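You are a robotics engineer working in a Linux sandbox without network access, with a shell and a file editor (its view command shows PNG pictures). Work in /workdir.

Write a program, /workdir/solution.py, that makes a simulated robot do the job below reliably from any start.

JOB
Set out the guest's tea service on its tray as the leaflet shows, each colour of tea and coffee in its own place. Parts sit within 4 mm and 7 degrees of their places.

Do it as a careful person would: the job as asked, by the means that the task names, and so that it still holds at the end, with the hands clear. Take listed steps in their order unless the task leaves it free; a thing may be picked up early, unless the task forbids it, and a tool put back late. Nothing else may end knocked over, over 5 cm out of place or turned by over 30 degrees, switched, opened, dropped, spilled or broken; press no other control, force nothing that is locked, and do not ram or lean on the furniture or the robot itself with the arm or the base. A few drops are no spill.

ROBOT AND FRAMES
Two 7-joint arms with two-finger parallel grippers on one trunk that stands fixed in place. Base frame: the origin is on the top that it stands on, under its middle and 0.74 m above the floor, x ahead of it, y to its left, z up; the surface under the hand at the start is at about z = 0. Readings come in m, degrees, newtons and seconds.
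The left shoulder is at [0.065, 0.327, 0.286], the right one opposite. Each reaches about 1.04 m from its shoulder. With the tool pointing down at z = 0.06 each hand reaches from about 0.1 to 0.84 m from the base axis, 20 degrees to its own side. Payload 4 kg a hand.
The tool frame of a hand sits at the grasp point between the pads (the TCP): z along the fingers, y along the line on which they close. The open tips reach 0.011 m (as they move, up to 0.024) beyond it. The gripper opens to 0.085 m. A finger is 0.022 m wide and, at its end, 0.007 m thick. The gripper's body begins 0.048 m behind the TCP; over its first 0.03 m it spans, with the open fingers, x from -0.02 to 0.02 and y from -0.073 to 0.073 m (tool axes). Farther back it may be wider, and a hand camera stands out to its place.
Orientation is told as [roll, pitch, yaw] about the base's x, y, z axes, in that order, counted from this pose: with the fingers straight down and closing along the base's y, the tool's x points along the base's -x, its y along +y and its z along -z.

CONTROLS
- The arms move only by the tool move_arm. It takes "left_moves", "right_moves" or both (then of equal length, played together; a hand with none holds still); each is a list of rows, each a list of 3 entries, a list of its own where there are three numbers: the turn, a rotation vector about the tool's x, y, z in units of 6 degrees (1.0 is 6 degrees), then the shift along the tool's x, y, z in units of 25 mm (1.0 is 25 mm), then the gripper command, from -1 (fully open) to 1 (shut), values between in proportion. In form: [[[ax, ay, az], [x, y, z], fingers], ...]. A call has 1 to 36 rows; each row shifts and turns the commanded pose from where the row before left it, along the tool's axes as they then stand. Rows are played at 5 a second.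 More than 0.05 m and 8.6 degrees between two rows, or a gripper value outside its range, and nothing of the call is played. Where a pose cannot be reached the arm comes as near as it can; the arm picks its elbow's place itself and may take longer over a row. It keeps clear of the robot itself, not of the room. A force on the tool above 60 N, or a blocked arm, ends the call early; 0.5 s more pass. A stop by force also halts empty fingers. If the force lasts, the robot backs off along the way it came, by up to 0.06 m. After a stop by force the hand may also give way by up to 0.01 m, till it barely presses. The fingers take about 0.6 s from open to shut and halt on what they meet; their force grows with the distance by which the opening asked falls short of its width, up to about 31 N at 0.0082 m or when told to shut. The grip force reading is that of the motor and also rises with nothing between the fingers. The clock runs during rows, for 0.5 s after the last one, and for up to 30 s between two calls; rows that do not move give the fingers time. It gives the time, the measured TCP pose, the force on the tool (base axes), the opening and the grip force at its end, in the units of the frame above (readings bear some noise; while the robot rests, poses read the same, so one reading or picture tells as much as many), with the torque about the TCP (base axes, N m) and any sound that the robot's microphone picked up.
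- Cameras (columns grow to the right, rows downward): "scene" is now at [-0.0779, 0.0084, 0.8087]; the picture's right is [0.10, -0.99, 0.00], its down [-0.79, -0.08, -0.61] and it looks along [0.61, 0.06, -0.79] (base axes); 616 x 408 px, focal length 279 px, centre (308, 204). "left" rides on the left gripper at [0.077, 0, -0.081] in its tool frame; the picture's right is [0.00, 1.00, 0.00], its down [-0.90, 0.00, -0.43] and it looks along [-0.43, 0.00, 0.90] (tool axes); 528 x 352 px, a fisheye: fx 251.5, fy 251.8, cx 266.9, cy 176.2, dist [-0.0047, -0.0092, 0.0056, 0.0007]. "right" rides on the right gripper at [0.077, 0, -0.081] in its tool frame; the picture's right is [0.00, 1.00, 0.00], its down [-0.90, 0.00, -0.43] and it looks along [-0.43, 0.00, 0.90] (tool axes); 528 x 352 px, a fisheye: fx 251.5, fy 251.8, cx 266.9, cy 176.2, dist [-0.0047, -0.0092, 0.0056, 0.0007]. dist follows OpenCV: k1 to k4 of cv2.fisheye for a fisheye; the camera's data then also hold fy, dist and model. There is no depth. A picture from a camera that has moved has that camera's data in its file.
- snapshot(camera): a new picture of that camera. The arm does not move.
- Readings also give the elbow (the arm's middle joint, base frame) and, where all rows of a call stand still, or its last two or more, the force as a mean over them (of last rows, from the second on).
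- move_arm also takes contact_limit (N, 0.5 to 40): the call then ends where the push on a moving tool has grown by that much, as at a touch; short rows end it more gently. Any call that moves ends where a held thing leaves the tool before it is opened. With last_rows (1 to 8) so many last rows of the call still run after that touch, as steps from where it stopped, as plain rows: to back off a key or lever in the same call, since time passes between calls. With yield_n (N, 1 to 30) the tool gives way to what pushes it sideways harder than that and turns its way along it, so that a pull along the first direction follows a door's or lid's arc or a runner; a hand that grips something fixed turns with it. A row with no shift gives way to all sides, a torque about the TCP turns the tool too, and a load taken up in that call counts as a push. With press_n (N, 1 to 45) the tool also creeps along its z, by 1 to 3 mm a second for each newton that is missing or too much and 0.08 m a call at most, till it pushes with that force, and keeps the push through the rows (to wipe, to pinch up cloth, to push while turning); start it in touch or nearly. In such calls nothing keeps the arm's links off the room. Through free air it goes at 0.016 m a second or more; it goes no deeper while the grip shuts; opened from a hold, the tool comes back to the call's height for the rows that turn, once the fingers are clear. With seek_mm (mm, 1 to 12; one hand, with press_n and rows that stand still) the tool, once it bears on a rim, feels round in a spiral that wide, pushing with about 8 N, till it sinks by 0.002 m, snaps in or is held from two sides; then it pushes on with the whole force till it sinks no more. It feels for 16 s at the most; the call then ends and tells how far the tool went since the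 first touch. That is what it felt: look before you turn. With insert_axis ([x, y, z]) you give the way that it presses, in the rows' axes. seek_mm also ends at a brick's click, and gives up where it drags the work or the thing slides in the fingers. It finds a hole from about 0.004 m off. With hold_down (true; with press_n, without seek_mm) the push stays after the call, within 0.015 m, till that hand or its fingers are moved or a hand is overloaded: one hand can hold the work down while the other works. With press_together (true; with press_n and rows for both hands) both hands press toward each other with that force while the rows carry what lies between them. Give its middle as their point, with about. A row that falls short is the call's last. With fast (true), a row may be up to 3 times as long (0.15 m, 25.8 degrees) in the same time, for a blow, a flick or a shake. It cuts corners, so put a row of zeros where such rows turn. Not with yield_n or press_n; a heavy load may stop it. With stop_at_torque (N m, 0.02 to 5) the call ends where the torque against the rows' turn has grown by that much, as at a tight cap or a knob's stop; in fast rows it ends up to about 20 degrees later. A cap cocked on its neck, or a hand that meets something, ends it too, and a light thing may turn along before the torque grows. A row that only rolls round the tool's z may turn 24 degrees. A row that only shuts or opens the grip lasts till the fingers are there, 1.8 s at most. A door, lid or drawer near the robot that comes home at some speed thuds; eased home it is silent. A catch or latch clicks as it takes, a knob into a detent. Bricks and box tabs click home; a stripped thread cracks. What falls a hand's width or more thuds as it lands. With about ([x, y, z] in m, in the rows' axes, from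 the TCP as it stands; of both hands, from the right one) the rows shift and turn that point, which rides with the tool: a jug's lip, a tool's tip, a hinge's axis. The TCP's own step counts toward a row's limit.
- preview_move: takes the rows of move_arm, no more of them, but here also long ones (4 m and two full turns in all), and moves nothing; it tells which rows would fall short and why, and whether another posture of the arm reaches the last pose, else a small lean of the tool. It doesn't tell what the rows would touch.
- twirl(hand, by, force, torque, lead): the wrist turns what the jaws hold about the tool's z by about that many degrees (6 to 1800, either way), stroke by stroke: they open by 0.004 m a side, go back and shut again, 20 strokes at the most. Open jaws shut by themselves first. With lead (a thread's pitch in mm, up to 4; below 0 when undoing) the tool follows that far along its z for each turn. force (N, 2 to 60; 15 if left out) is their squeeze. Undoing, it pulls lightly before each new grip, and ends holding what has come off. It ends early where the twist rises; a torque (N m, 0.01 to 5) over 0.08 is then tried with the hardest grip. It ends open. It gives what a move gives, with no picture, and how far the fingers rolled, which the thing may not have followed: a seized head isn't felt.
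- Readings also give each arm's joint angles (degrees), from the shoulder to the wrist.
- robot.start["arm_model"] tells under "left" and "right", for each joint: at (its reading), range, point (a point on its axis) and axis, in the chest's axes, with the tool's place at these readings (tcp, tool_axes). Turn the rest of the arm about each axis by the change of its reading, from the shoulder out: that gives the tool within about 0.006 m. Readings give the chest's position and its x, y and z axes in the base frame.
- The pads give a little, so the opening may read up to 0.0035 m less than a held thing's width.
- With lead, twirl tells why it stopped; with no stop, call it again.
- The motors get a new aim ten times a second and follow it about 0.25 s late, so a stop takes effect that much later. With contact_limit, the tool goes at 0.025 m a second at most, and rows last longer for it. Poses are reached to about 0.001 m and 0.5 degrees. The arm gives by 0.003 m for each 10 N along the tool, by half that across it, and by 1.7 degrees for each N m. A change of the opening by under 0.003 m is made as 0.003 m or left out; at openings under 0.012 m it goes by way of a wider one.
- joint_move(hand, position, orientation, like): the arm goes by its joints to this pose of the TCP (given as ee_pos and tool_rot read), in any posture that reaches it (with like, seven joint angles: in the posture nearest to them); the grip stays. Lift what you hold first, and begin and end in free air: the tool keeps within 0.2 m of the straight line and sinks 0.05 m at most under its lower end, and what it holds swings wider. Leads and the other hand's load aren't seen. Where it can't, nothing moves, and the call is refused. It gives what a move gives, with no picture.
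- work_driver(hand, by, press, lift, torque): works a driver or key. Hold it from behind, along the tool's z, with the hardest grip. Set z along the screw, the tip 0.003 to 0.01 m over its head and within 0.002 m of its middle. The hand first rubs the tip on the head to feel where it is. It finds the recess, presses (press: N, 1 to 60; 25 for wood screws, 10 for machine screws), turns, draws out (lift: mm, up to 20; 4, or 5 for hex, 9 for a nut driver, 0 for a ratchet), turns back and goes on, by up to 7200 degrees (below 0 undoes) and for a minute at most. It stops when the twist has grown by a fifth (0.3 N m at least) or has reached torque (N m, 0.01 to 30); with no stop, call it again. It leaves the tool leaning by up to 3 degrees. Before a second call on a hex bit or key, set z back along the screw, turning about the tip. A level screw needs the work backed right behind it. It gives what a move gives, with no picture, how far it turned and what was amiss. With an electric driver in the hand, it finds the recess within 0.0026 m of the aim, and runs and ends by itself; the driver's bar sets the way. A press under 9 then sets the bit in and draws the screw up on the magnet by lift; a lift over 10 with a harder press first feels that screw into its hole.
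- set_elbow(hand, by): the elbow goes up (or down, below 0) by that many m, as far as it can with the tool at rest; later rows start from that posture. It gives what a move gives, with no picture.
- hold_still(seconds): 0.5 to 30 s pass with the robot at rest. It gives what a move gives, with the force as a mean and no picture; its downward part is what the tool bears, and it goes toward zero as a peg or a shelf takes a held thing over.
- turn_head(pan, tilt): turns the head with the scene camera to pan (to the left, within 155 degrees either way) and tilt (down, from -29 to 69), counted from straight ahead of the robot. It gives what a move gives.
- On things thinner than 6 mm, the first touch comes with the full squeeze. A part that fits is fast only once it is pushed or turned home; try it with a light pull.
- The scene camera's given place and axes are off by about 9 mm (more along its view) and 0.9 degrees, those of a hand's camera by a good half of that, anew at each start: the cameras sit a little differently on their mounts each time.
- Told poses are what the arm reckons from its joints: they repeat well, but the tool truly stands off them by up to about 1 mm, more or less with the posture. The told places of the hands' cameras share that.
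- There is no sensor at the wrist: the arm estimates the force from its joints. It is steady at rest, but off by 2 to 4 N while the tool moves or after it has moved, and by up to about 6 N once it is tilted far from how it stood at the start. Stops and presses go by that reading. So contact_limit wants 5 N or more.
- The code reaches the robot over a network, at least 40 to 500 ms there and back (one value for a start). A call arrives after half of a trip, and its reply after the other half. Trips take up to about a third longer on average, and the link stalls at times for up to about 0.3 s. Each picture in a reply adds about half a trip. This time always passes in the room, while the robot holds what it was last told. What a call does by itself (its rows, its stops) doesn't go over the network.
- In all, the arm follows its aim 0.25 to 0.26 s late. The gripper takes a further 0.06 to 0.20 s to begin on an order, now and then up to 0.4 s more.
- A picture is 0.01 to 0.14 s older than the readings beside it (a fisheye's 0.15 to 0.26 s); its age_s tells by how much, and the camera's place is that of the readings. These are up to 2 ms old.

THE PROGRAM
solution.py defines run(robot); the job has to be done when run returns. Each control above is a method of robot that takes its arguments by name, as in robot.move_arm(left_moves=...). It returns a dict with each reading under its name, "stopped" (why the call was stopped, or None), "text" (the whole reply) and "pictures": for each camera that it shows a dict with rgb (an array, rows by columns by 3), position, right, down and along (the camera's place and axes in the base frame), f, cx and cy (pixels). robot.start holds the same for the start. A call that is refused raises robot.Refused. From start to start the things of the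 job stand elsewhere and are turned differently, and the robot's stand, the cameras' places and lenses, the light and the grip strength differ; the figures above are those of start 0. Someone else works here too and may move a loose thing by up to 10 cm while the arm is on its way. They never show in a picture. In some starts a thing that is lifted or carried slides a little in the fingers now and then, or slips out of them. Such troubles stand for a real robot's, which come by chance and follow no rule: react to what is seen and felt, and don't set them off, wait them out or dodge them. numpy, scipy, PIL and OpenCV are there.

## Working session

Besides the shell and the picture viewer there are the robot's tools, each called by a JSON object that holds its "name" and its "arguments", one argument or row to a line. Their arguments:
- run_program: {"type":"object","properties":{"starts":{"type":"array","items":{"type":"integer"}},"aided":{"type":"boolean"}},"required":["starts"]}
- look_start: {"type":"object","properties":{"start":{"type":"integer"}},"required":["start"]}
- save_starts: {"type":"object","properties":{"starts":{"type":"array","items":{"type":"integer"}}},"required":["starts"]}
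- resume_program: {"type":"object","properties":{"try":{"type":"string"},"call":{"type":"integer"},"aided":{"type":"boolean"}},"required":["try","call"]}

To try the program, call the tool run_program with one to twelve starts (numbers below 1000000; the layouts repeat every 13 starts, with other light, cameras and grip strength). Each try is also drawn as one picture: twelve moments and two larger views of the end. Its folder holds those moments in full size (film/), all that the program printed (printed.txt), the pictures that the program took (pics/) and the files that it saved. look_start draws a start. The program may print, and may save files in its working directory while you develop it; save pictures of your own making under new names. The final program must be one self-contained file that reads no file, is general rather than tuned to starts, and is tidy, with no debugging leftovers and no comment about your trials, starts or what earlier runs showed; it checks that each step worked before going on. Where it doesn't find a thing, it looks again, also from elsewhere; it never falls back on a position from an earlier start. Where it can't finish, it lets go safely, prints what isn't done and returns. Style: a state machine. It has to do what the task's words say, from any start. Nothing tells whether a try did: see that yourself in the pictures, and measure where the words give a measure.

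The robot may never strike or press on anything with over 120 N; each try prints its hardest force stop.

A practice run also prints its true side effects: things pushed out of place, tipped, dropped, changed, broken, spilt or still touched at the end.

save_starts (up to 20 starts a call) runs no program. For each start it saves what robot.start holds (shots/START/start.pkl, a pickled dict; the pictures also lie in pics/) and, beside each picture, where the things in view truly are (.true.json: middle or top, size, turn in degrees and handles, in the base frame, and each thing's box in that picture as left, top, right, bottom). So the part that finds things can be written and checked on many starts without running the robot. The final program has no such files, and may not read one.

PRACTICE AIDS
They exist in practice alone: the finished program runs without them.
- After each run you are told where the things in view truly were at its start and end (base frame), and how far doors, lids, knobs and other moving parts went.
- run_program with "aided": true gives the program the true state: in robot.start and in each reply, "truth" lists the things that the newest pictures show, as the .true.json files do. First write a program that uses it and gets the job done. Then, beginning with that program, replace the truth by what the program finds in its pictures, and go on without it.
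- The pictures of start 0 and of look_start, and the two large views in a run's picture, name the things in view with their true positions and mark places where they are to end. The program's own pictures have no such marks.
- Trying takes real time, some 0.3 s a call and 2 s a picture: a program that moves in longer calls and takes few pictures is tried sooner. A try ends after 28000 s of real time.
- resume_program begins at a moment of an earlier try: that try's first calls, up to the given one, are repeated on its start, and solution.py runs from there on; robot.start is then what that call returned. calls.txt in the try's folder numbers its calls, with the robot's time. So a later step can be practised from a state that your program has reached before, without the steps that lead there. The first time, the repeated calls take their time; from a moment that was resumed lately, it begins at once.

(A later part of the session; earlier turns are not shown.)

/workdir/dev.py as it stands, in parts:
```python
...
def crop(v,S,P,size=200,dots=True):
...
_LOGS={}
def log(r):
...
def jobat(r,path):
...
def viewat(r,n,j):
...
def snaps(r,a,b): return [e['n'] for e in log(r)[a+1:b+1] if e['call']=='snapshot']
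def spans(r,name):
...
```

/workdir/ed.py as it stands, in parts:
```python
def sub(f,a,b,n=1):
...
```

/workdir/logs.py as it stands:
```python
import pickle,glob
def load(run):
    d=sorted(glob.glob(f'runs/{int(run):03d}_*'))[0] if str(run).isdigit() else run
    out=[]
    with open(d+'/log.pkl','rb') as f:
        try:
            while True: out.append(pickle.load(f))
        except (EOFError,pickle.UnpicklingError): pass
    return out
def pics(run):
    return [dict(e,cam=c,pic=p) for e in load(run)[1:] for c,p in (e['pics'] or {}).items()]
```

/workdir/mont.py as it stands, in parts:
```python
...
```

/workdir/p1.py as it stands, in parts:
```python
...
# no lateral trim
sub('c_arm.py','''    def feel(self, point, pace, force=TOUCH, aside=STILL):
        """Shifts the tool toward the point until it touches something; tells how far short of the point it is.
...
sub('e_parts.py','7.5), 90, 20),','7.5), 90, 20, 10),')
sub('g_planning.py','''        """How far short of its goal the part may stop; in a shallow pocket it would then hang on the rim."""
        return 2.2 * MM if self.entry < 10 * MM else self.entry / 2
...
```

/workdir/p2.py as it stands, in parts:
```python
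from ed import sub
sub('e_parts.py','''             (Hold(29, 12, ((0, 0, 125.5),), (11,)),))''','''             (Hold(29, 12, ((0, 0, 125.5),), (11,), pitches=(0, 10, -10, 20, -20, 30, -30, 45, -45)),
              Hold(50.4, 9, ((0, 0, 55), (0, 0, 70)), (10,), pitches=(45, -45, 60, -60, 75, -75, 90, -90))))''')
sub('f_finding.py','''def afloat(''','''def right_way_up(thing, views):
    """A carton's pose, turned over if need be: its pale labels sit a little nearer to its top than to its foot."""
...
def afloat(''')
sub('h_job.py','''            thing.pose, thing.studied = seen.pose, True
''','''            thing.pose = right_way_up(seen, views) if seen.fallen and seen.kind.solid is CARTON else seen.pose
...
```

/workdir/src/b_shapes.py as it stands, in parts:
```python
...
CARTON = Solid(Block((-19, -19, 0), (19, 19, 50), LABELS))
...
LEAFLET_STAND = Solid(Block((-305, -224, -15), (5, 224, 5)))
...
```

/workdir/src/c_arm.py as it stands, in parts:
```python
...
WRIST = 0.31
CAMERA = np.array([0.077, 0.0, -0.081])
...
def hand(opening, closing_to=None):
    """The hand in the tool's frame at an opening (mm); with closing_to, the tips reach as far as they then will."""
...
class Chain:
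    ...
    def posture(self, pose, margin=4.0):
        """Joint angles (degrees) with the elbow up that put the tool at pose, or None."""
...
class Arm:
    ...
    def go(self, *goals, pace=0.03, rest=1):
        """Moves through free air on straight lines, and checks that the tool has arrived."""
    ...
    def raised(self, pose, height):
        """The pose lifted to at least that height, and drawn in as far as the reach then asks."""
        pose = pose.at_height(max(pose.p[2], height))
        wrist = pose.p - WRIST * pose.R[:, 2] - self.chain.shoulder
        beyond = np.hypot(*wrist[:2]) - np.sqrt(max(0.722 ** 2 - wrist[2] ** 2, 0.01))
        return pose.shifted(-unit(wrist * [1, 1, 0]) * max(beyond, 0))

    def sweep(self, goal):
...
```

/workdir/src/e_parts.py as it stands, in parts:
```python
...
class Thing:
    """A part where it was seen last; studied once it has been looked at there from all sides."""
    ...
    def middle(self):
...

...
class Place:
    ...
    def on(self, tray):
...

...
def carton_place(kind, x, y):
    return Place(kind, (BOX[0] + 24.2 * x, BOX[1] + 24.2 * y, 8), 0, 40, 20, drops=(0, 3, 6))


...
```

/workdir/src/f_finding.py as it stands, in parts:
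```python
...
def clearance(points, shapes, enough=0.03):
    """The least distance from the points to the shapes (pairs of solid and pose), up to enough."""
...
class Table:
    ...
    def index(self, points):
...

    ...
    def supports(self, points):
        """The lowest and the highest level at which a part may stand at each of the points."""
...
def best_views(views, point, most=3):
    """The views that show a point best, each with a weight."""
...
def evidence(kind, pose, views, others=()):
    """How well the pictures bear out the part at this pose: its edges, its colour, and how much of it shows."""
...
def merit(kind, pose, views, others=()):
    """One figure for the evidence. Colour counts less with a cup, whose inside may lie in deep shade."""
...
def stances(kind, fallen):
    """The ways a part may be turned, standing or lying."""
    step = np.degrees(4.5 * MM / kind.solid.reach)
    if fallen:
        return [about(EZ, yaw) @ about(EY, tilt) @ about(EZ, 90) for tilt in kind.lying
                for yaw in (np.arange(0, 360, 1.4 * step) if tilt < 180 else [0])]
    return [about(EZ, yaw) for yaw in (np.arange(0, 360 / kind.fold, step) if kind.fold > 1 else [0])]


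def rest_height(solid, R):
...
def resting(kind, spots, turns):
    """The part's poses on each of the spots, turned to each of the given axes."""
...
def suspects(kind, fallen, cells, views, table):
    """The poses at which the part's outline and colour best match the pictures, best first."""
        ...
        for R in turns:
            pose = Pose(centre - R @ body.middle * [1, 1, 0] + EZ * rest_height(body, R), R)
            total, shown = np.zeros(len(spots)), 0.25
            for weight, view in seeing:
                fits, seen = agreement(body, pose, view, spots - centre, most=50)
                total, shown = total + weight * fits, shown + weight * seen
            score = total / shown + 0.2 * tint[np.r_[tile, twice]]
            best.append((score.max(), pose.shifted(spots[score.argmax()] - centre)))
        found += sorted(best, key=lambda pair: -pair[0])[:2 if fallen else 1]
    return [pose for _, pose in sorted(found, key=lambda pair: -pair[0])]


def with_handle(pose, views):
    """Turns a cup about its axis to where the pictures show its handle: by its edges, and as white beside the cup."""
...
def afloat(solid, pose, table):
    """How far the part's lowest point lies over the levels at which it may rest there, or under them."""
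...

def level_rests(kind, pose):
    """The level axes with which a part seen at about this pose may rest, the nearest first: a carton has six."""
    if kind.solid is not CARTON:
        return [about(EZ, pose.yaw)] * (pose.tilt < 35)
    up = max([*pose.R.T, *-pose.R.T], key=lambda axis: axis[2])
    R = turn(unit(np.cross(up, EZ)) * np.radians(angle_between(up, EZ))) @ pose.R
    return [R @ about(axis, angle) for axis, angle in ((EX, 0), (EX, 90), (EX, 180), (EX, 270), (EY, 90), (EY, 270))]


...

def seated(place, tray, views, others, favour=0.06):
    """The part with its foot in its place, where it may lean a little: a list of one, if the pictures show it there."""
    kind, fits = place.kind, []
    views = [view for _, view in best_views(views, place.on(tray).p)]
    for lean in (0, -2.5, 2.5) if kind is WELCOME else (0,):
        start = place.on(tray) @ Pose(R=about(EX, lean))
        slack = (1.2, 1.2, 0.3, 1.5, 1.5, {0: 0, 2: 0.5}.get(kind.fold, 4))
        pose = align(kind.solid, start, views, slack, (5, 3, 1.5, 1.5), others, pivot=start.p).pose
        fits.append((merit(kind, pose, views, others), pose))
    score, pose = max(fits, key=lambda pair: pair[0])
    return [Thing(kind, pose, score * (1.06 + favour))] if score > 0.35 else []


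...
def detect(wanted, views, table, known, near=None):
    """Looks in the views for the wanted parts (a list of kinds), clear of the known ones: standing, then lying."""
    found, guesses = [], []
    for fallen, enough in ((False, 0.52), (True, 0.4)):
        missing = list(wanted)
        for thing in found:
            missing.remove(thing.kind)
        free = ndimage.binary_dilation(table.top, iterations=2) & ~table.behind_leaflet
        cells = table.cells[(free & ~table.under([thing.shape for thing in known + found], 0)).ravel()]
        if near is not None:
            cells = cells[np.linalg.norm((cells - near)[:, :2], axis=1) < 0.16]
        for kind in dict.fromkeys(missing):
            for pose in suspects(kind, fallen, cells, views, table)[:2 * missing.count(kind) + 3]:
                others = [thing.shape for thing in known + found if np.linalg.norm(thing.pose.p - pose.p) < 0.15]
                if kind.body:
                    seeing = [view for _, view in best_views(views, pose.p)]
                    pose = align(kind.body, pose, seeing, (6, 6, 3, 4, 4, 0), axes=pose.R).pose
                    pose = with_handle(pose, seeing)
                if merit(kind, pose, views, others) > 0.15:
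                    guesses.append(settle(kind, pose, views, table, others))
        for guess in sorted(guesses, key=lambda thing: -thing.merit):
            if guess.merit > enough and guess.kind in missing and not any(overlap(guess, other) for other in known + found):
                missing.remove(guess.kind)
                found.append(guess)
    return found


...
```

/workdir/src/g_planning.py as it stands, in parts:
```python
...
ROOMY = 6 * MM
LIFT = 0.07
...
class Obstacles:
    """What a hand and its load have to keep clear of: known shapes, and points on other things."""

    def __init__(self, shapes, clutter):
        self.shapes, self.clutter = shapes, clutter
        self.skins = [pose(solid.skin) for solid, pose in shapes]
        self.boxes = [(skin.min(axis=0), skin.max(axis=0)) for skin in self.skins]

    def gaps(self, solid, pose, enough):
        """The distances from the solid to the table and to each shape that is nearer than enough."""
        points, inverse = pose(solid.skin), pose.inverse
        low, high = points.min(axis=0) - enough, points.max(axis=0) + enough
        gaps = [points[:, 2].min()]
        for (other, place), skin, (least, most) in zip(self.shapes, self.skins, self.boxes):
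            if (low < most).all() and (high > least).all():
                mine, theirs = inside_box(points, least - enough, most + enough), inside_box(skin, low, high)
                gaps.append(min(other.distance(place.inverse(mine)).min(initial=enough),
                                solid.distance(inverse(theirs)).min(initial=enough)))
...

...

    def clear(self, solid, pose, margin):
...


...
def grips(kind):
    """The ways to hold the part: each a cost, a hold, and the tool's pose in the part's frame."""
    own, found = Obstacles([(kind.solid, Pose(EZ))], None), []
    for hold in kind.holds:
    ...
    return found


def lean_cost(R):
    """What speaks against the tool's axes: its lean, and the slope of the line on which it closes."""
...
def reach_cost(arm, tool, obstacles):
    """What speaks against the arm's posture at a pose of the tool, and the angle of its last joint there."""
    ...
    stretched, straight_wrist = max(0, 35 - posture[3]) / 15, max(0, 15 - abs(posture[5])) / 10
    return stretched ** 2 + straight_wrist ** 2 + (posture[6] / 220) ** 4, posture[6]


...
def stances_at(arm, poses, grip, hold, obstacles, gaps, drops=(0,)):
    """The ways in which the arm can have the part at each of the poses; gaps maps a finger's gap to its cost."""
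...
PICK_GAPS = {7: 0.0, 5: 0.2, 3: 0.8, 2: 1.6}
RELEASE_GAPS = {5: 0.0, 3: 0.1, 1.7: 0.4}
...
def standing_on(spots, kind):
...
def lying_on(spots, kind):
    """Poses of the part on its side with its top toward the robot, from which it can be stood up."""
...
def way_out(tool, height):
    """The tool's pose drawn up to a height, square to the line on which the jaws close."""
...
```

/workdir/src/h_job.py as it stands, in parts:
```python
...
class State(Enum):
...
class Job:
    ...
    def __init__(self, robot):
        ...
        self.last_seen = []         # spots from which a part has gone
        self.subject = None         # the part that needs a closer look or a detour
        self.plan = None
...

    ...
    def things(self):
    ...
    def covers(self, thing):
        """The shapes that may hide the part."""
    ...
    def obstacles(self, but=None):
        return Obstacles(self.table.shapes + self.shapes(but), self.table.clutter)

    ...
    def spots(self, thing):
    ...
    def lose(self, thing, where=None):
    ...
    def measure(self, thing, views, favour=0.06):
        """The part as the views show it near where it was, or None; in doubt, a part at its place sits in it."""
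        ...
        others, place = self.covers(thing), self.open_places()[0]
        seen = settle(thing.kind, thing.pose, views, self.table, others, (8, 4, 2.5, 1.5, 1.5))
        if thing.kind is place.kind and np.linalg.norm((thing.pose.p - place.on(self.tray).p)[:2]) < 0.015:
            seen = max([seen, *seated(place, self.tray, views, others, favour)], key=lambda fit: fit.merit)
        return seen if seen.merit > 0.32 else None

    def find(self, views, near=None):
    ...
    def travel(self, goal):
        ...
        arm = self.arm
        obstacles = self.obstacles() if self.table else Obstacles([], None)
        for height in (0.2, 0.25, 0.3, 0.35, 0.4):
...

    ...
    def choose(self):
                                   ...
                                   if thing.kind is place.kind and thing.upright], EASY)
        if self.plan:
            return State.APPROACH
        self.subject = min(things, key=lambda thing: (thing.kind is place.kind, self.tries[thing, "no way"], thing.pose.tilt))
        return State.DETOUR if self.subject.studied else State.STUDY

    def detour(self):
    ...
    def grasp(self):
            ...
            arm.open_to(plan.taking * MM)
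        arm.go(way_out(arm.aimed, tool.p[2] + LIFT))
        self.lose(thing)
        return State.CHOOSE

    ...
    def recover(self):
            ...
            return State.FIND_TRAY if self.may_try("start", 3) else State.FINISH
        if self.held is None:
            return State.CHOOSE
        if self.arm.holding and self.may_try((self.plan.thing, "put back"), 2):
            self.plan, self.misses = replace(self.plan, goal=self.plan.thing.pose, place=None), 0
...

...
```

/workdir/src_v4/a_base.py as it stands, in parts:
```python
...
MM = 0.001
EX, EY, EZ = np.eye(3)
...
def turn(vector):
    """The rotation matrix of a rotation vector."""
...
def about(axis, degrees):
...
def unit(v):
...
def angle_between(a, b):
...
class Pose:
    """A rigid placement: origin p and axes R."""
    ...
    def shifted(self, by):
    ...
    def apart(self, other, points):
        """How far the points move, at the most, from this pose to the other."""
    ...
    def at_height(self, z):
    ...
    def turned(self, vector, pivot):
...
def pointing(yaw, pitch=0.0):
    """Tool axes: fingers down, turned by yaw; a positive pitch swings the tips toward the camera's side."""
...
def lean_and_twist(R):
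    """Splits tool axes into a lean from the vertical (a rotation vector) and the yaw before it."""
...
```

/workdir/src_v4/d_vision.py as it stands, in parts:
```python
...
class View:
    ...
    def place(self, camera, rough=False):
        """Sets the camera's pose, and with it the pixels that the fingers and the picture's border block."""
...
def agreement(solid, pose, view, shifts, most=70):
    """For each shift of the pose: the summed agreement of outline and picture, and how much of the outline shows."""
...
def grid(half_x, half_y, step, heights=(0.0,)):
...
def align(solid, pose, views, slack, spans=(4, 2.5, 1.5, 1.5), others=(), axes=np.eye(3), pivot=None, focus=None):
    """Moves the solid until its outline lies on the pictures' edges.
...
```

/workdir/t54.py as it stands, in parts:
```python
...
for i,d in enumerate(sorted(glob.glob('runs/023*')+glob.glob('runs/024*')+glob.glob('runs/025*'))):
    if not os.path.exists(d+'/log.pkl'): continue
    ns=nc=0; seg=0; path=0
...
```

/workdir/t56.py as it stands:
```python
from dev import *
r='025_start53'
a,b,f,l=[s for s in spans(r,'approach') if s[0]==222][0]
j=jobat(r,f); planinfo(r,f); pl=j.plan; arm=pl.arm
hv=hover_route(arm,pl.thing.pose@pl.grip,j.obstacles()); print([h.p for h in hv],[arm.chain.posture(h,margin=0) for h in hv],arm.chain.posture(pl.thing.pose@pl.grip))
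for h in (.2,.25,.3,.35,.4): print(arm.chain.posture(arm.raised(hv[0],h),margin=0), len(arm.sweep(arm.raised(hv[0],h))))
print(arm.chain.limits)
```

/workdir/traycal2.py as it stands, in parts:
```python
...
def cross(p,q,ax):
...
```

```bash
cd /workdir && cat > p3.py <<'E'
from ed import sub
sub('c_arm.py','''        """The pose lifted to at least that height, and drawn in as far as the reach then asks."""
        pose = pose.at_height(max(pose.p[2], height))
        wrist = pose.p - WRIST * pose.R[:, 2] - self.chain.shoulder
        beyond = np.hypot(*wrist[:2]) - np.sqrt(max(0.722 ** 2 - wrist[2] ** 2, 0.01))
        return pose.shifted(-unit(wrist * [1, 1, 0]) * max(beyond, 0))
''','''        """The pose lifted to at least that height, drawn in and righted as far as the reach then asks."""
        (lean, twist), choices = lean_and_twist(pose.R), []
        for share in (1, 0.75, 0.5, 0.25, 0):
            high = Pose(pose.p, turn(share * lean) @ pointing(twist)).at_height(max(pose.p[2], height))
            wrist = high.p - WRIST * high.R[:, 2] - self.chain.shoulder
            beyond = np.hypot(*wrist[:2]) - np.sqrt(max(0.722 ** 2 - wrist[2] ** 2, 0.01))
            choices.append(high.shifted(-unit(wrist * [1, 1, 0]) * max(beyond, 0)))
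            if np.linalg.norm(lean) < 0.1 or self.chain.posture(choices[-1], margin=1) is not None:
                return choices[-1]
        return choices[0]
''')
sub('e_parts.py','0, 40, 20, drops','0, 40, 10, drops')
sub('g_planning.py','''    """What a hand and its load have to keep clear of: known shapes, and points on other things."""

    def __init__(self, shapes, clutter):
        self.shapes, self.clutter = shapes, clutter
''','''    """What a hand and its load have to keep clear of: known shapes, and points on other things.

    setbacks are poses of the tool at which a move has failed."""

    def __init__(self, shapes, clutter=None, setbacks=()):
        self.shapes, self.clutter, self.setbacks = shapes, clutter, setbacks
''')
sub('g_planning.py','Obstacles([(kind.solid, Pose(EZ))], None)','Obstacles([(kind.solid, Pose(EZ))])')
sub('h_job.py','Obstacles([], None)','Obstacles([])')
sub('g_planning.py','''    return stretched ** 2 + straight_wrist ** 2 + (posture[6] / 220) ** 4, posture[6]
''','''    failures = sum(tool.apart(other, [CAMERA]) < 0.025 for other in obstacles.setbacks)
    return stretched ** 2 + straight_wrist ** 2 + (posture[6] / 220) ** 4 + 1.5 * failures, posture[6]
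''')
sub('h_job.py','self.table.clutter)','self.table.clutter, self.setbacks)')
sub('h_job.py','''        self.subject = None  ''','''        self.setbacks = []          # poses of the tool at which a move has failed
        self.subject = None  ''')
sub('h_job.py','''        arm.go(way_out(arm.aimed, tool.p[2] + LIFT))
        self.lose(thing)
''','''        self.setbacks.append(tool)
        arm.go(way_out(arm.aimed, tool.p[2] + LIFT))
        self.lose(thing)
''')
sub('h_job.py','''        if self.held is None:
            return State.CHOOSE
''','''        if self.plan:
            self.setbacks += [self.plan.thing.pose @ self.plan.grip, self.plan.goal @ self.plan.grip]
        if self.held is None:
            return State.CHOOSE
''')
E
python3 p3.py; cat devser.py | head -50; python3 t56.py | tail -13 | head -6
for s in 54 56; do echo == $s; cat runs/025_start$s/printed.txt | cut -c1-170 | uniq -c | head -8; done; tail -22 runs/025_start54/trace.txt | cut -c1-150
```

```text
# ---- dev state (de)serialisation
import pickle as _pk, os as _os
_NAMED={id(v):k for k,v in list(globals().items()) if isinstance(v,(Kind,Solid,Hold))}
_g=unit(np.array([-0.4305,0,0.9026])); _NOM=Pose([.077,0,-.0815],np.array([[0,1,0],np.cross(_g,[0,1,0]),_g]).T)
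def _flat(o,memo):
    if id(o) in _NAMED: return ('@name',_NAMED[id(o)])
    if isinstance(o,Place): return ('@place',LEAFLET_STEPS.index(o))
    if isinstance(o,Arm): return ('@arm',o.side)
    if isinstance(o,State): return ('@state',o.name)
    if isinstance(o,(Rig,View,Table)): return None
    if isinstance(o,Counter): return ('@counter',[(_flat(k,memo),v) for k,v in o.items()])
    if isinstance(o,dict): return ('@dict',[(_flat(k,memo),_flat(v,memo)) for k,v in o.items()])
    if isinstance(o,(list,tuple,set)): return ('@'+type(o).__name__,[_flat(x,memo) for x in o])
    if type(o).__name__ in globals() and hasattr(o,'__dict__'):
        if id(o) in memo: return ('@ref',id(o))
        memo[id(o)]=o; return ('@obj',type(o).__name__,id(o),{k:_flat(v,memo) for k,v in o.__dict__.items()})
    return o
def _un(o,memo,arms):
    if not isinstance(o,tuple): return o
    u=lambda x:_un(x,memo,arms); t=o[0]
    if t=='@name': return globals()[o[1]]
    if t=='@place': return LEAFLET_STEPS[o[1]]
    if t=='@arm': return arms[o[1]]
    if t=='@state': return State[o[1]]
    if t=='@counter': return Counter({u(k):v for k,v in o[1]})
    if t=='@dict': return {u(k):u(v) for k,v in o[1]}
    if t in('@list','@tuple','@set'): return {'@list':list,'@tuple':tuple,'@set':set}[t](u(x) for x in o[1])
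    if t=='@ref': return memo[o[1]]
    c=globals()[o[1]]; x=memo[o[2]]=c.__new__(c); x.__dict__.update({k:u(v) for k,v in o[3].items()}); return x
def _save(job,name):
    _os.makedirs('state',exist_ok=True); memo={}
    d=dict(job={k:_flat(v,memo) for k,v in job.__dict__.items()},arms={a.side:(a.mount and (a.mount.p,a.mount.R,a.calibrated),a.cast,a.asked,a.aimed.p,a.aimed.R) for a in job.arms},
           table=job.table and {k:_flat(v,memo) for k,v in job.table.__dict__.items() if k!='cells'})
    import gzip
    with gzip.open(f'state/{REC.n:04d}_{name}.pkl','wb',1) as f: _pk.dump(d,f)
def _restore(job,path):
    import gzip
    d=_pk.load(gzip.open(path,'rb')); arms={a.side:a for a in job.arms}; memo={}; rig=job.rig
    for k,v in d['job'].items(): setattr(job,k,_un(v,memo,arms))
    job.rig=rig
    if job.plan and not hasattr(job.plan,'hold'): job.plan.hold=job.plan.thing.kind.holds[0]
    for s,v in d["arms"].items():
        arms[s].mount,arms[s].cast,arms[s].asked=v[:3]
        if len(v)>3: arms[s].aimed=Pose(*v[3:])
        m=v[0]
        if isinstance(m,tuple): arms[s].mount,arms[s].calibrated=Pose(*m[:2]),m[2]
        elif m is not None: arms[s].mount,arms[s].calibrated=_NOM@Pose(m[:3]+[0,0,0],turn(m[3:])),bool(np.any(m))
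    if d['table']:
        t=job.table=Table.__new__(Table); t.__dict__.update({k:_un(v,memo,arms) for k,v in d['table'].items()})
[array([0.1121, 0.805 , 0.0727]), array([0.1856, 0.7735, 0.0727]), array([0.1366, 0.7607, 0.0727])] [array([-78.61  ,  70.8743,   0.    ,  42.9518,   8.6446, 108.9926,  11.42  ]), array([-71.934 ,  68.8633,   0.    ,  47.7641,   3.7571, 106.8609,   4.7985]), array([-75.7073,  64.9767,   0.    ,  57.1408,   6.308 , 101.1043,   7.6788])] [-75.711   69.0708   0.      56.8561   6.2434  97.3175   7.2612]
[-79.4637  52.951    0.      51.6042   7.1815 107.3991  12.8615] 24
[-79.4637  51.2467   0.      45.8562   7.553  114.7917  13.891 ] 24
[-80.5862  40.8574   0.      52.1979   5.3786 108.1101  14.5153] 24
[-82.0374  31.5676   0.      56.6876   2.9329 102.2576  15.6082] 24
[-82.0375  32.5746   0.      45.7824   3.0933 112.142   16.1499] 24
== 54
      1 practice: [(2, 'breakfast tea', 'lay'), (7, 'milk pot', 'lay'), (11, 'gold capsule', 'drop'), (13, 'water bottle', 'lay'), (15, 'saucer', 'drop'), (17, 'cup', 'drop')]
      1 seat: the lower divider does not go in
      1 263 laid breakfast tea [0.355 0.672 0.019] axis [ 0.88 -0.48  0.  ]
      1 401 laid milk pot [0.355 0.672 0.016] axis [-0.98 -0.1   0.19]
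      1 No way was found to move the milk pot.
      1 Not done: the milk pot is not in its place.
      2 Not done: the teal capsule is not in its place.
      2 Not done: the gold capsule is not in its place.
== 56
      1 practice: [(2, 'breakfast tea', 'lay'), (6, 'milk pot', 'lay'), (10, 'gold capsule', 'lay'), (12, 'water bottle', 'drop'), (15, 'saucer', 'lay'), (18, 'cup', 'lay')]
      1 136 laid breakfast tea [0.338 0.683 0.019] axis [ 0.89 -0.45  0.  ]
      1 252 laid milk pot [0.464 0.683 0.025] axis [-0.34  0.92  0.19]
      1 393 laid gold capsule [0.665 0.581 0.024] axis [-0.8   0.57 -0.21]
      1 Not done: the gold capsule is not in its place.
      2 Not done: the water bottle is not in its place.
      1 Not done: the welcome card is not in its place.
      2 Not done: the saucer is not in its place.
379-387 t862 cpu0 approach -> GRASP 
387-390 t867 cpu0 grasp -> CARRY 
390-394 t878 cpu0 carry -> AIM 
394-395 t878 cpu1 aim -> SEAT 
395-397 t885 cpu0 seat -> RELEASE 
397-401 t890 cpu0 release -> VERIFY 
401-401 t890 cpu0 verify -> CHOOSE 
401-401 t890 cpu0 choose -> SEARCH 
401-408 t915 cpu4 search -> CHOOSE []
408-408 t915 cpu0 choose -> STUDY 
408-418 t942 cpu0 study -> CHOOSE 
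418-418 t942 cpu0 choose -> DETOUR 
418-418 t942 cpu2 detour -> CHOOSE 
418-418 t942 cpu0 choose -> STUDY 
418-428 t975 cpu0 study -> CHOOSE 
428-428 t975 cpu0 choose -> DETOUR 
428-428 t975 cpu2 detour -> CHOOSE 
428-428 t975 cpu0 choose -> STUDY 
428-438 t1007 cpu0 study -> CHOOSE 
438-438 t1007 cpu0 choose -> DETOUR 
438-438 t1007 cpu1 detour -> FINISH 
438-439 t1016 cpu0 finish -> DONE 
```

```bash
cd /workdir && awk -F'[- ]' '$1>=393 && $1<=470' runs/025_start56/trace.txt | cut -c1-130; cat > t57.py <<'E'
from dev import *
r=sys.argv[1]
a,b,f,l=[s for s in spans(r,'detour') if s[0]==int(sys.argv[2])][0]
j=jobat(r,f); th=j.subject; print(th.kind.name,th.middle,th.pose.R[:,2],th.pose.tilt,th.merit)
ob=j.obstacles(but=th); arm=j.arm
print([(t.kind.name,(t.middle-th.middle).round(3)) for t in j.things() if np.linalg.norm(t.middle-th.middle)<.12], 'leaflet',clearance(th.middle[None],[(LEAFLET_STAND,j.table.leaflet)],.3), 'clutter',np.linalg.norm(j.table.clutter-th.middle,axis=1).min(initial=9))
starts=[th.pose@t for t in th.kind.turns]; sp=j.spots(th); print(sp)
for rank,hold,g in grips(th.kind):
    if min(lean_cost(s.R@g.R) for s in starts)==np.inf: continue
    P=stances_at(arm,starts,g,hold,ob,PICK_GAPS); U=stances_at(arm,standing_on(sp,th.kind),g,hold,ob,RELEASE_GAPS); W=stances_at(arm,lying_on(sp,th.kind),g,hold,ob,RELEASE_GAPS)
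    s=min(starts,key=lambda s:lean_cost(s.R@g.R)); T=s@g
    c=lambda P:round(min([p.cost for p in P],default=-1),1)
    print(round(rank,1),(g.p/MM).round(),round(angle_between(g.R[:,2],-EZ)),'pick',c(P),'stand',c(U),'lie',c(W),'| reach',round(reach_cost(arm,T,ob)[0],1),'gap',(ob.gaps(hand(hold.width+4,hold.width),T,ROOMY).min()/MM).round(1))
E
python3 t57.py 025_start54 418
```

```text
393-393 t912 cpu0 verify -> CHOOSE 
393-393 t912 cpu0 choose -> SEARCH 
393-400 t932 cpu0 search -> CHOOSE []
400-400 t932 cpu3 choose -> APPROACH gold capsule left cost 0.5 at [0.664 0.579 0.023] tilt 0 lean 0,0 
400-405 t942 cpu0 approach -> CHOOSE 
405-405 t942 cpu2 choose -> APPROACH gold capsule left cost 0.7 at [0.632 0.733 0.023] tilt 0 lean 0,0 
405-411 t954 cpu0 approach -> CHOOSE 
411-411 t954 cpu0 choose -> STUDY 
411-422 t979 cpu0 study -> CHOOSE 
422-422 t979 cpu2 choose -> APPROACH gold capsule left cost 0.5 at [0.664 0.579 0.023] tilt 0 lean 0,0 
422-427 t992 cpu0 approach -> CHOOSE 
427-427 t992 cpu0 choose -> DETOUR 
427-427 t992 cpu2 detour -> APPROACH 
427-433 t1002 cpu0 approach -> CHOOSE 
433-433 t1002 cpu0 choose -> STUDY 
433-446 t1032 cpu1 study -> CHOOSE 
446-446 t1032 cpu0 choose -> DETOUR 
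446-446 t1032 cpu1 detour -> APPROACH 
446-451 t1042 cpu1 approach -> CHOOSE 
451-451 t1042 cpu0 choose -> DETOUR 
451-451 t1042 cpu3 detour -> APPROACH 
451-459 t1057 cpu1 approach -> GRASP 
459-462 t1067 cpu0 grasp -> CARRY 
462-466 t1078 cpu0 carry -> AIM 
466-467 t1078 cpu1 aim -> SEAT 
467-469 t1085 cpu0 seat -> RELEASE 
469-473 t1092 cpu0 release -> VERIFY 
milk pot [0.3553 0.6723 0.005 ] [-0.1803 -0.0124 -0.9835] 169.5887179222233 0.45385023767383903
[('milk pot', array([0., 0., 0.]))] leaflet 0.0903971743871361 clutter 0.91898998629953
[array([ 0.3551,  0.6717, -0.    ]), array([ 0.2951,  0.6719, -0.    ]), array([ 0.2351,  0.6692, -0.    ])]
0.0 [-9.  0. 23.] 105 pick -1 stand -1 lie 2.7 | reach 0.0 gap -63.8
0.0 [-8.  0. 21.] 120 pick -1 stand -1 lie 5.0 | reach 0.0 gap -31.0
0.0 [-7.  0. 19.] 135 pick -1 stand -1 lie 6.6 | reach 0.0 gap -24.5
0.0 [ 9. -0. 23.] 105 pick -1 stand -1 lie 2.5 | reach inf gap -23.1
0.0 [ 8. -0. 21.] 120 pick -1 stand -1 lie 4.8 | reach inf gap -24.4
0.0 [ 7. -0. 19.] 135 pick -1 stand -1 lie -1 | reach inf gap -24.5
0.3 [-13.   0.  22.] 105 pick -1 stand -1 lie 1.2 | reach 0.0 gap -62.1
0.3 [-12.   0.  19.] 120 pick -1 stand -1 lie 3.0 | reach 0.0 gap -28.4
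0.3 [-10.   0.  16.] 135 pick -1 stand -1 lie 5.4 | reach 0.0 gap -21.2
0.3 [13. -0. 22.] 105 pick -1 stand -1 lie 1.1 | reach inf gap -21.4
0.3 [12. -0. 19.] 120 pick -1 stand -1 lie 2.8 | reach inf gap -21.8
0.3 [10. -0. 16.] 135 pick -1 stand -1 lie -1 | reach 0.3 gap -21.2
0.7 [-16.   0.  21.] 105 pick -1 stand -1 lie 1.2 | reach 0.0 gap -60.8
0.7 [-15.   0.  17.] 120 pick -1 stand -1 lie 2.9 | reach 0.0 gap -26.4
0.7 [-12.   0.  14.] 135 pick -1 stand -1 lie 5.3 | reach 0.0 gap -18.8
0.7 [16. -0. 21.] 105 pick -1 stand -1 lie 1.1 | reach inf gap -20.1
0.7 [15. -0. 17.] 120 pick -1 stand -1 lie 2.7 | reach inf gap -19.8
0.7 [12. -0. 14.] 135 pick -1 stand -1 lie -1 | reach 0.3 gap -18.8
```

```bash
cd /workdir && cat > p3.py <<'E'
from ed import sub
s=open('src/f_finding.py').read()
a=s.index('def level_rests'); b=s.index('def seated(')
new='''def nearest_rest(kind, R):
    """The axes nearest to R with which the part rests on a level top."""
    axis, tilts = R[:, 2], (0, *kind.lying)
    if kind.solid is CARTON:
        axis, tilts = max([*R.T, *-R.T], key=lambda side: side[2]), (0,)
    tilt = angle_between(axis, EZ)
    return about(unit(np.cross(EZ, axis)), min(tilts, key=lambda rest: abs(rest - tilt)) - tilt) @ R


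def settle(kind, pose, views, table, others=(), spans=(4, 2.5, 1.5, 1.5)):
    """Fits a part to the pictures: at rest on the level under it, unless another pose is clearly better."""
    solid, middle = kind.solid, pose(kind.solid.middle)
    views = [view for _, view in best_views(views, middle)]
    floors, spin = table.supports(middle[None])[0], 6 if kind.fold else 0
    flats = resting(kind, [np.r_[middle[:2], floor] for floor in set(floors)], [nearest_rest(kind, pose.R)])
    if solid is CARTON and views:
        shifts = grid(0.012, 0.012, 0.002)
        flats += [flat.shifted(shifts[sum(agreement(solid, flat, view, shifts)[0] for view in views).argmax()])
                  for flat in flats]
    starts, fits = [pose], []
    for flat in flats:
        flat = align(solid, flat, views, (6, 6, 0, 0, 0, 8 if 35 < flat.tilt < 145 else spin), spans, others).pose
        fits.append((merit(kind, flat, views, others) * (1.06 - flat.tilt / 2500), flat))
    if pose.tilt < 35 and floors[0] < floors[1] and not kind.thin:
        flat = max(fits, key=lambda pair: pair[0])[1]
        for yaw in range(0, 360, 45):
            astride = flat.turned(about(EZ, yaw) @ EX * (floors[1] - floors[0]) / solid.reach * 0.7, flat(solid.middle))
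            astride = astride.at_height(floors[0] + rest_height(solid, astride.R))
            starts.append(align(solid, astride, views, (6, 6, 0, 0, 0, 0), spans, others).pose)
    for start in starts:
        free = align(solid, start, views, (6, 6, 4, 10, 10, spin), spans if start is pose else spans[-3:], others,
                     axes=start.R).pose
        doubt = np.interp(afloat(solid, free, table) / MM, (-12, -2, 2, 10), (0.35, 0, 0, 0.12))
        fits.append((merit(kind, free, views, others) * (1 - doubt), free))
    score, pose = max(fits, key=lambda pair: pair[0])
    return Thing(kind, pose, score)


def follow_up(kind, pose, views, table, others):
    """The part fitted from a suspect pose: a list of one, or of none if the pictures do not bear it out at all."""
    if kind.body:
        seeing = [view for _, view in best_views(views, pose.p)]
        pose = with_handle(align(kind.body, pose, seeing, (6, 6, 3, 4, 4, 0), axes=pose.R).pose, seeing)
    return [settle(kind, pose, views, table, others)] if merit(kind, pose, views, others) > 0.15 else []


def rivals(thing, views, table, others):
    """Fits of the part about where it was seen, but resting another way up."""
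    def differs(pose):
        return angle_between(pose.R[:, 2], thing.pose.R[:, 2]) > 30

    cells, fits = table.cells[np.linalg.norm((table.cells - thing.middle)[:, :2], axis=1) < 0.02], []
    for fallen in (False, True):
        for pose in list(filter(differs, suspects(thing.kind, fallen, cells, views, table)))[:4]:
            fits += follow_up(thing.kind, pose, views, table, others)
    return [fit for fit in fits if differs(fit.pose)]


'''
open('src/f_finding.py','w').write(s[:a]+new+s[b:])
sub('f_finding.py','''                if kind.body:
                    seeing = [view for _, view in best_views(views, pose.p)]
                    pose = align(kind.body, pose, seeing, (6, 6, 3, 4, 4, 0), axes=pose.R).pose
                    pose = with_handle(pose, seeing)
                if merit(kind, pose, views, others) > 0.15:
                    guesses.append(settle(kind, pose, views, table, others))
''','''                guesses += follow_up(kind, pose, views, table, others)
''')
sub('f_finding.py','''    if fallen:
        return [about(EZ, yaw) @ about(EY, tilt) @ about(EZ, 90) for tilt in kind.lying
                for yaw in (np.arange(0, 360, 1.4 * step) if tilt < 180 else [0])]
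    return [about(EZ, yaw) for yaw in (np.arange(0, 360 / kind.fold, step) if kind.fold > 1 else [0])]
''','''    on_end = np.arange(0, 360 / kind.fold, step) if kind.fold > 1 else [0]
    if fallen:
        return [about(EZ, yaw) @ about(EY, tilt) @ about(EZ, 90) for tilt in kind.lying
                for yaw in (np.arange(0, 360, 1.4 * step) if tilt < 180 else on_end)]
    return [about(EZ, yaw) for yaw in on_end]
''')
sub('f_finding.py','[:2 if fallen else 1]','[:3 if fallen else 1]')
sub('h_job.py','''        seen = settle(thing.kind, thing.pose, views, self.table, others, (8, 4, 2.5, 1.5, 1.5))
        if thing.kind is place.kind and np.linalg.norm((thing.pose.p - place.on(self.tray).p)[:2]) < 0.015:
            seen = max([seen, *seated(place, self.tray, views, others, favour)], key=lambda fit: fit.merit)
        return seen if seen.merit > 0.32 else None
''','''        fits = [settle(thing.kind, thing.pose, views, self.table, others, (8, 4, 2.5, 1.5, 1.5))]
        if thing.kind is place.kind and np.linalg.norm((thing.pose.p - place.on(self.tray).p)[:2]) < 0.015:
            fits += seated(place, self.tray, views, others, favour)
        if thing.kind.lying and not thing.kind.thin:
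            fits += rivals(replace(thing, pose=fits[0].pose), views, self.table, others)
        seen = max(fits, key=lambda fit: fit.merit)
        return seen if seen.merit > 0.32 else None
''')
E
python3 p3.py; cat > t50.py <<'E'
# t50.py GLOB.. : re-measures every approach/verify/study offline; prints what disagrees with truth (aided) or flips
from dev import *
import dev
from multiprocessing import Pool
def job(r):
    cv2.setNumThreads(1); o=''; n=0; tt=0
    for name in ('approach','verify','study'):
      for a,b,f,l in spans(r,name):
        j=jobat(r,f); th=j.subject if name=='study' else j.plan.thing
        if th.kind.thin: continue
        V=[viewat(r,n,j) for n in snaps(r,a,b)]
        if not V: continue
        T=[]
        for e in log(r)[a:b+1]:
            T=e['st'].get('truth') or T
        t=min([t for t in T if th.kind.name.split()[-1] in t['name']],key=lambda t:np.linalg.norm(th.middle-t['centre']),default=None)
        if t and np.linalg.norm(th.middle-t['centre'])>.03: t=None
        t0=time.time(); old=th.pose; s=j.measure(th,V,.2 if name=='verify' else .06); tt+=time.time()-t0; n+=1
        if s is None:
            if t or 'GRASP' in l: o+=f'  {name} {a} {th.kind.name} None {t and (t["centre"],t["tilt"])}\n'
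        elif (abs(s.pose.tilt-t['tilt'])>6 or np.linalg.norm(s.middle-t['centre'])>.004) if t else angle_between(s.pose.R[:,2],old.R[:,2])>25:
            o+=f'  {name} {a} {th.kind.name} was {old.tilt:.0f} now {s.middle.round(3)} tilt {s.pose.tilt:.0f} m {s.merit:.2f} {t and (t["centre"],t["tilt"])}\n'
    dev._LOGS.clear(); return f'{r} {n} {tt/max(n,1):.1f}s\n'+o
with Pool(2) as p: print(''.join(p.map(job,[os.path.basename(d) for g in sys.argv[1:] for d in sorted(glob.glob('runs/'+g)) if os.path.exists(d+'/log.pkl')],1)))
E
time python3 t50.py '025*'
```

```text
025_start52 30 0.9s
  verify 173 mint tea was 0 now [0.436 0.189 0.032] tilt 0 m 0.80 ([0.435, 0.2, 0.048], 110)
  verify 364 camomile tea was 0 now [0.334 0.408 0.019] tilt 90 m 0.56 ([0.331, 0.412, 0.019], 90)
  study 174 mint tea was 0 now [0.437 0.194 0.042] tilt 88 m 0.58 ([0.435, 0.2, 0.048], 110)
025_start53 6 0.8s
025_start54 15 0.7s
  verify 294 breakfast tea was 0 now [0.436 0.4   0.033] tilt 1 m 0.71 ([0.434, 0.396, 0.048], 72)
  study 408 milk pot was 169 now [0.355 0.672 0.016] tilt 79 m 0.51 None
  study 418 milk pot was 170 now [0.354 0.672 0.016] tilt 79 m 0.49 None
  study 428 milk pot was 167 now [0.355 0.673 0.016] tilt 79 m 0.48 None
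025_start56 51 0.5s
  approach 405 gold capsule was 0 now [0.63  0.734 0.016] tilt 17 m 0.51 ([0.632, 0.736, 0.019], 19)
  verify 168 breakfast tea was 0 now [0.435 0.398 0.033] tilt 1 m 0.71 ([0.435, 0.396, 0.048], 73)
  study 606 gold capsule was 15 now [0.66  0.575 0.023] tilt 0 m 0.58 ([0.659, 0.575, 0.024], 102)
025_start57 27 0.8s
025_start58 22 0.6s
  approach 123 mint tea was 4 now [0.248 0.794 0.019] tilt 90 m 0.53 ([0.262, 0.793, 0.019], 90)
  approach 162 mint tea was 3 now [0.248 0.794 0.019] tilt 90 m 0.53 ([0.262, 0.794, 0.019], 90)
  approach 179 mint tea was 3 now [0.248 0.794 0.019] tilt 90 m 0.53 ([0.262, 0.794, 0.019], 90)
025_start60 59 0.7s
  study 377 gold capsule was 19 now [0.723 0.711 0.022] tilt 12 m 0.73 ([0.726, 0.709, 0.019], 20)
025_start63 46 0.6s
  study 370 gold capsule was 14 now [0.654 0.141 0.014] tilt 0 m 0.77 ([0.654, 0.145, 0.026], 12)

real	1m50.660s
user	3m35.036s
sys	0m1.659s
```

```bash
cd /workdir && cat > t58.py <<'E'
# t58.py RUN:state:n ... : crops of the best views with the re-measured pose
from dev import *
rows=[]
for arg in sys.argv[1:]:
    r,name,n=arg.split(':'); a,b,f,l=[s for s in spans(r,name) if s[0]==int(n)][0]
    j=jobat(r,f); th=j.subject if name=='study' else j.plan.thing
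    V=[viewat(r,n,j) for n in snaps(r,a,b)]; s=j.measure(th,V,.2 if name=='verify' else .06) or th
    print(arg,s.middle,s.pose.R[:,2],s.merit,evidence(s.kind,s.pose,V,j.covers(th)),[(f.middle.round(3).tolist(),f.pose.R[:,2].round(2).tolist(),round(float(f.merit),2)) for f in rivals(th,V,j.table,j.covers(th))])
    row=[c for w,v in best_views(V,s.middle) for c in (crop(v,s.kind.solid,s.pose,200),crop(v,s.kind.solid,s.pose,200,False))]
    rows.append(np.hstack(row+[row[0]*0]*(6-len(row))))
cv2.imwrite('v/a.png',np.vstack(rows))
E
python3 t58.py 025_start58:approach:123 025_start56:study:606 025_start54:study:408 025_start63:study:370 025_start60:study:377
```

```text
025_start58:approach:123 [0.2477 0.7937 0.019 ] [-0.9954  0.0962  0.    ] 0.526916211625895 (np.float64(0.51456661291591), np.float64(0.38745808259987924), np.float64(1.9667824649777077)) [([0.248, 0.794, 0.019], [-1.0, 0.1, 0.0], 0.53), ([0.245, 0.794, 0.02], [1.0, -0.07, 0.01], 0.46), ([0.245, 0.794, 0.02], [1.0, -0.08, 0.02], 0.46), ([0.262, 0.792, 0.019], [1.0, -0.09, -0.0], 0.87)]
025_start56:study:606 [0.6602 0.5755 0.0232] [-0.  0.  1.] 0.5771895795506572 (np.float64(0.5445184712742048), np.float64(0.8503861167432554), np.float64(2.993366807936043)) [([0.66, 0.574, 0.024], [-0.77, 0.6, -0.21], 0.51), ([0.66, 0.574, 0.023], [-0.78, 0.6, -0.19], 0.52), ([0.66, 0.574, 0.024], [-0.77, 0.61, -0.21], 0.52)]
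025_start54:study:408 [0.3545 0.672  0.0157] [-0.9815  0.0155  0.1908] 0.5073296125321715 (np.float64(0.4804824787060574), np.float64(0.9172280961077255), np.float64(2.9967275657267516)) [([0.354, 0.673, 0.013], [-0.0, -0.0, 1.0], 0.43), ([0.353, 0.673, 0.013], [0.0, -0.0, 1.0], 0.41), ([0.355, 0.671, 0.016], [-0.98, 0.05, 0.19], 0.48), ([0.355, 0.672, 0.016], [-0.98, 0.02, 0.19], 0.51), ([0.354, 0.67, 0.016], [0.25, -0.95, 0.19], 0.28), ([0.352, 0.672, 0.016], [0.41, -0.89, 0.19], 0.26)]
025_start63:study:370 [0.6537 0.1413 0.0142] [ 0. -0.  1.] 0.7694529222250739 (np.float64(0.6487447345126154), np.float64(0.8583436898651078), np.float64(2.9959365280253762)) [([0.654, 0.145, 0.024], [-0.78, 0.59, -0.21], 0.37), ([0.651, 0.14, 0.024], [-0.73, -0.65, -0.21], 0.31), ([0.651, 0.141, 0.015], [-0.93, -0.31, -0.21], 0.33), ([0.647, 0.142, 0.024], [0.17, -0.96, -0.21], 0.33)]
025_start60:study:377 [0.7233 0.7105 0.0217] [0.1532 0.1297 0.9796] 0.7273481580486175 (np.float64(0.7510239434794388), np.float64(0.9302071551447028), np.float64(2.996947585549701)) [([0.719, 0.706, 0.011], [-0.75, -0.55, -0.37], 0.49), ([0.722, 0.706, 0.015], [-0.9, -0.37, -0.21], 0.42), ([0.719, 0.708, 0.015], [-0.93, -0.19, -0.31], 0.48), ([0.723, 0.701, 0.024], [0.95, 0.24, -0.21], 0.31)]
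```

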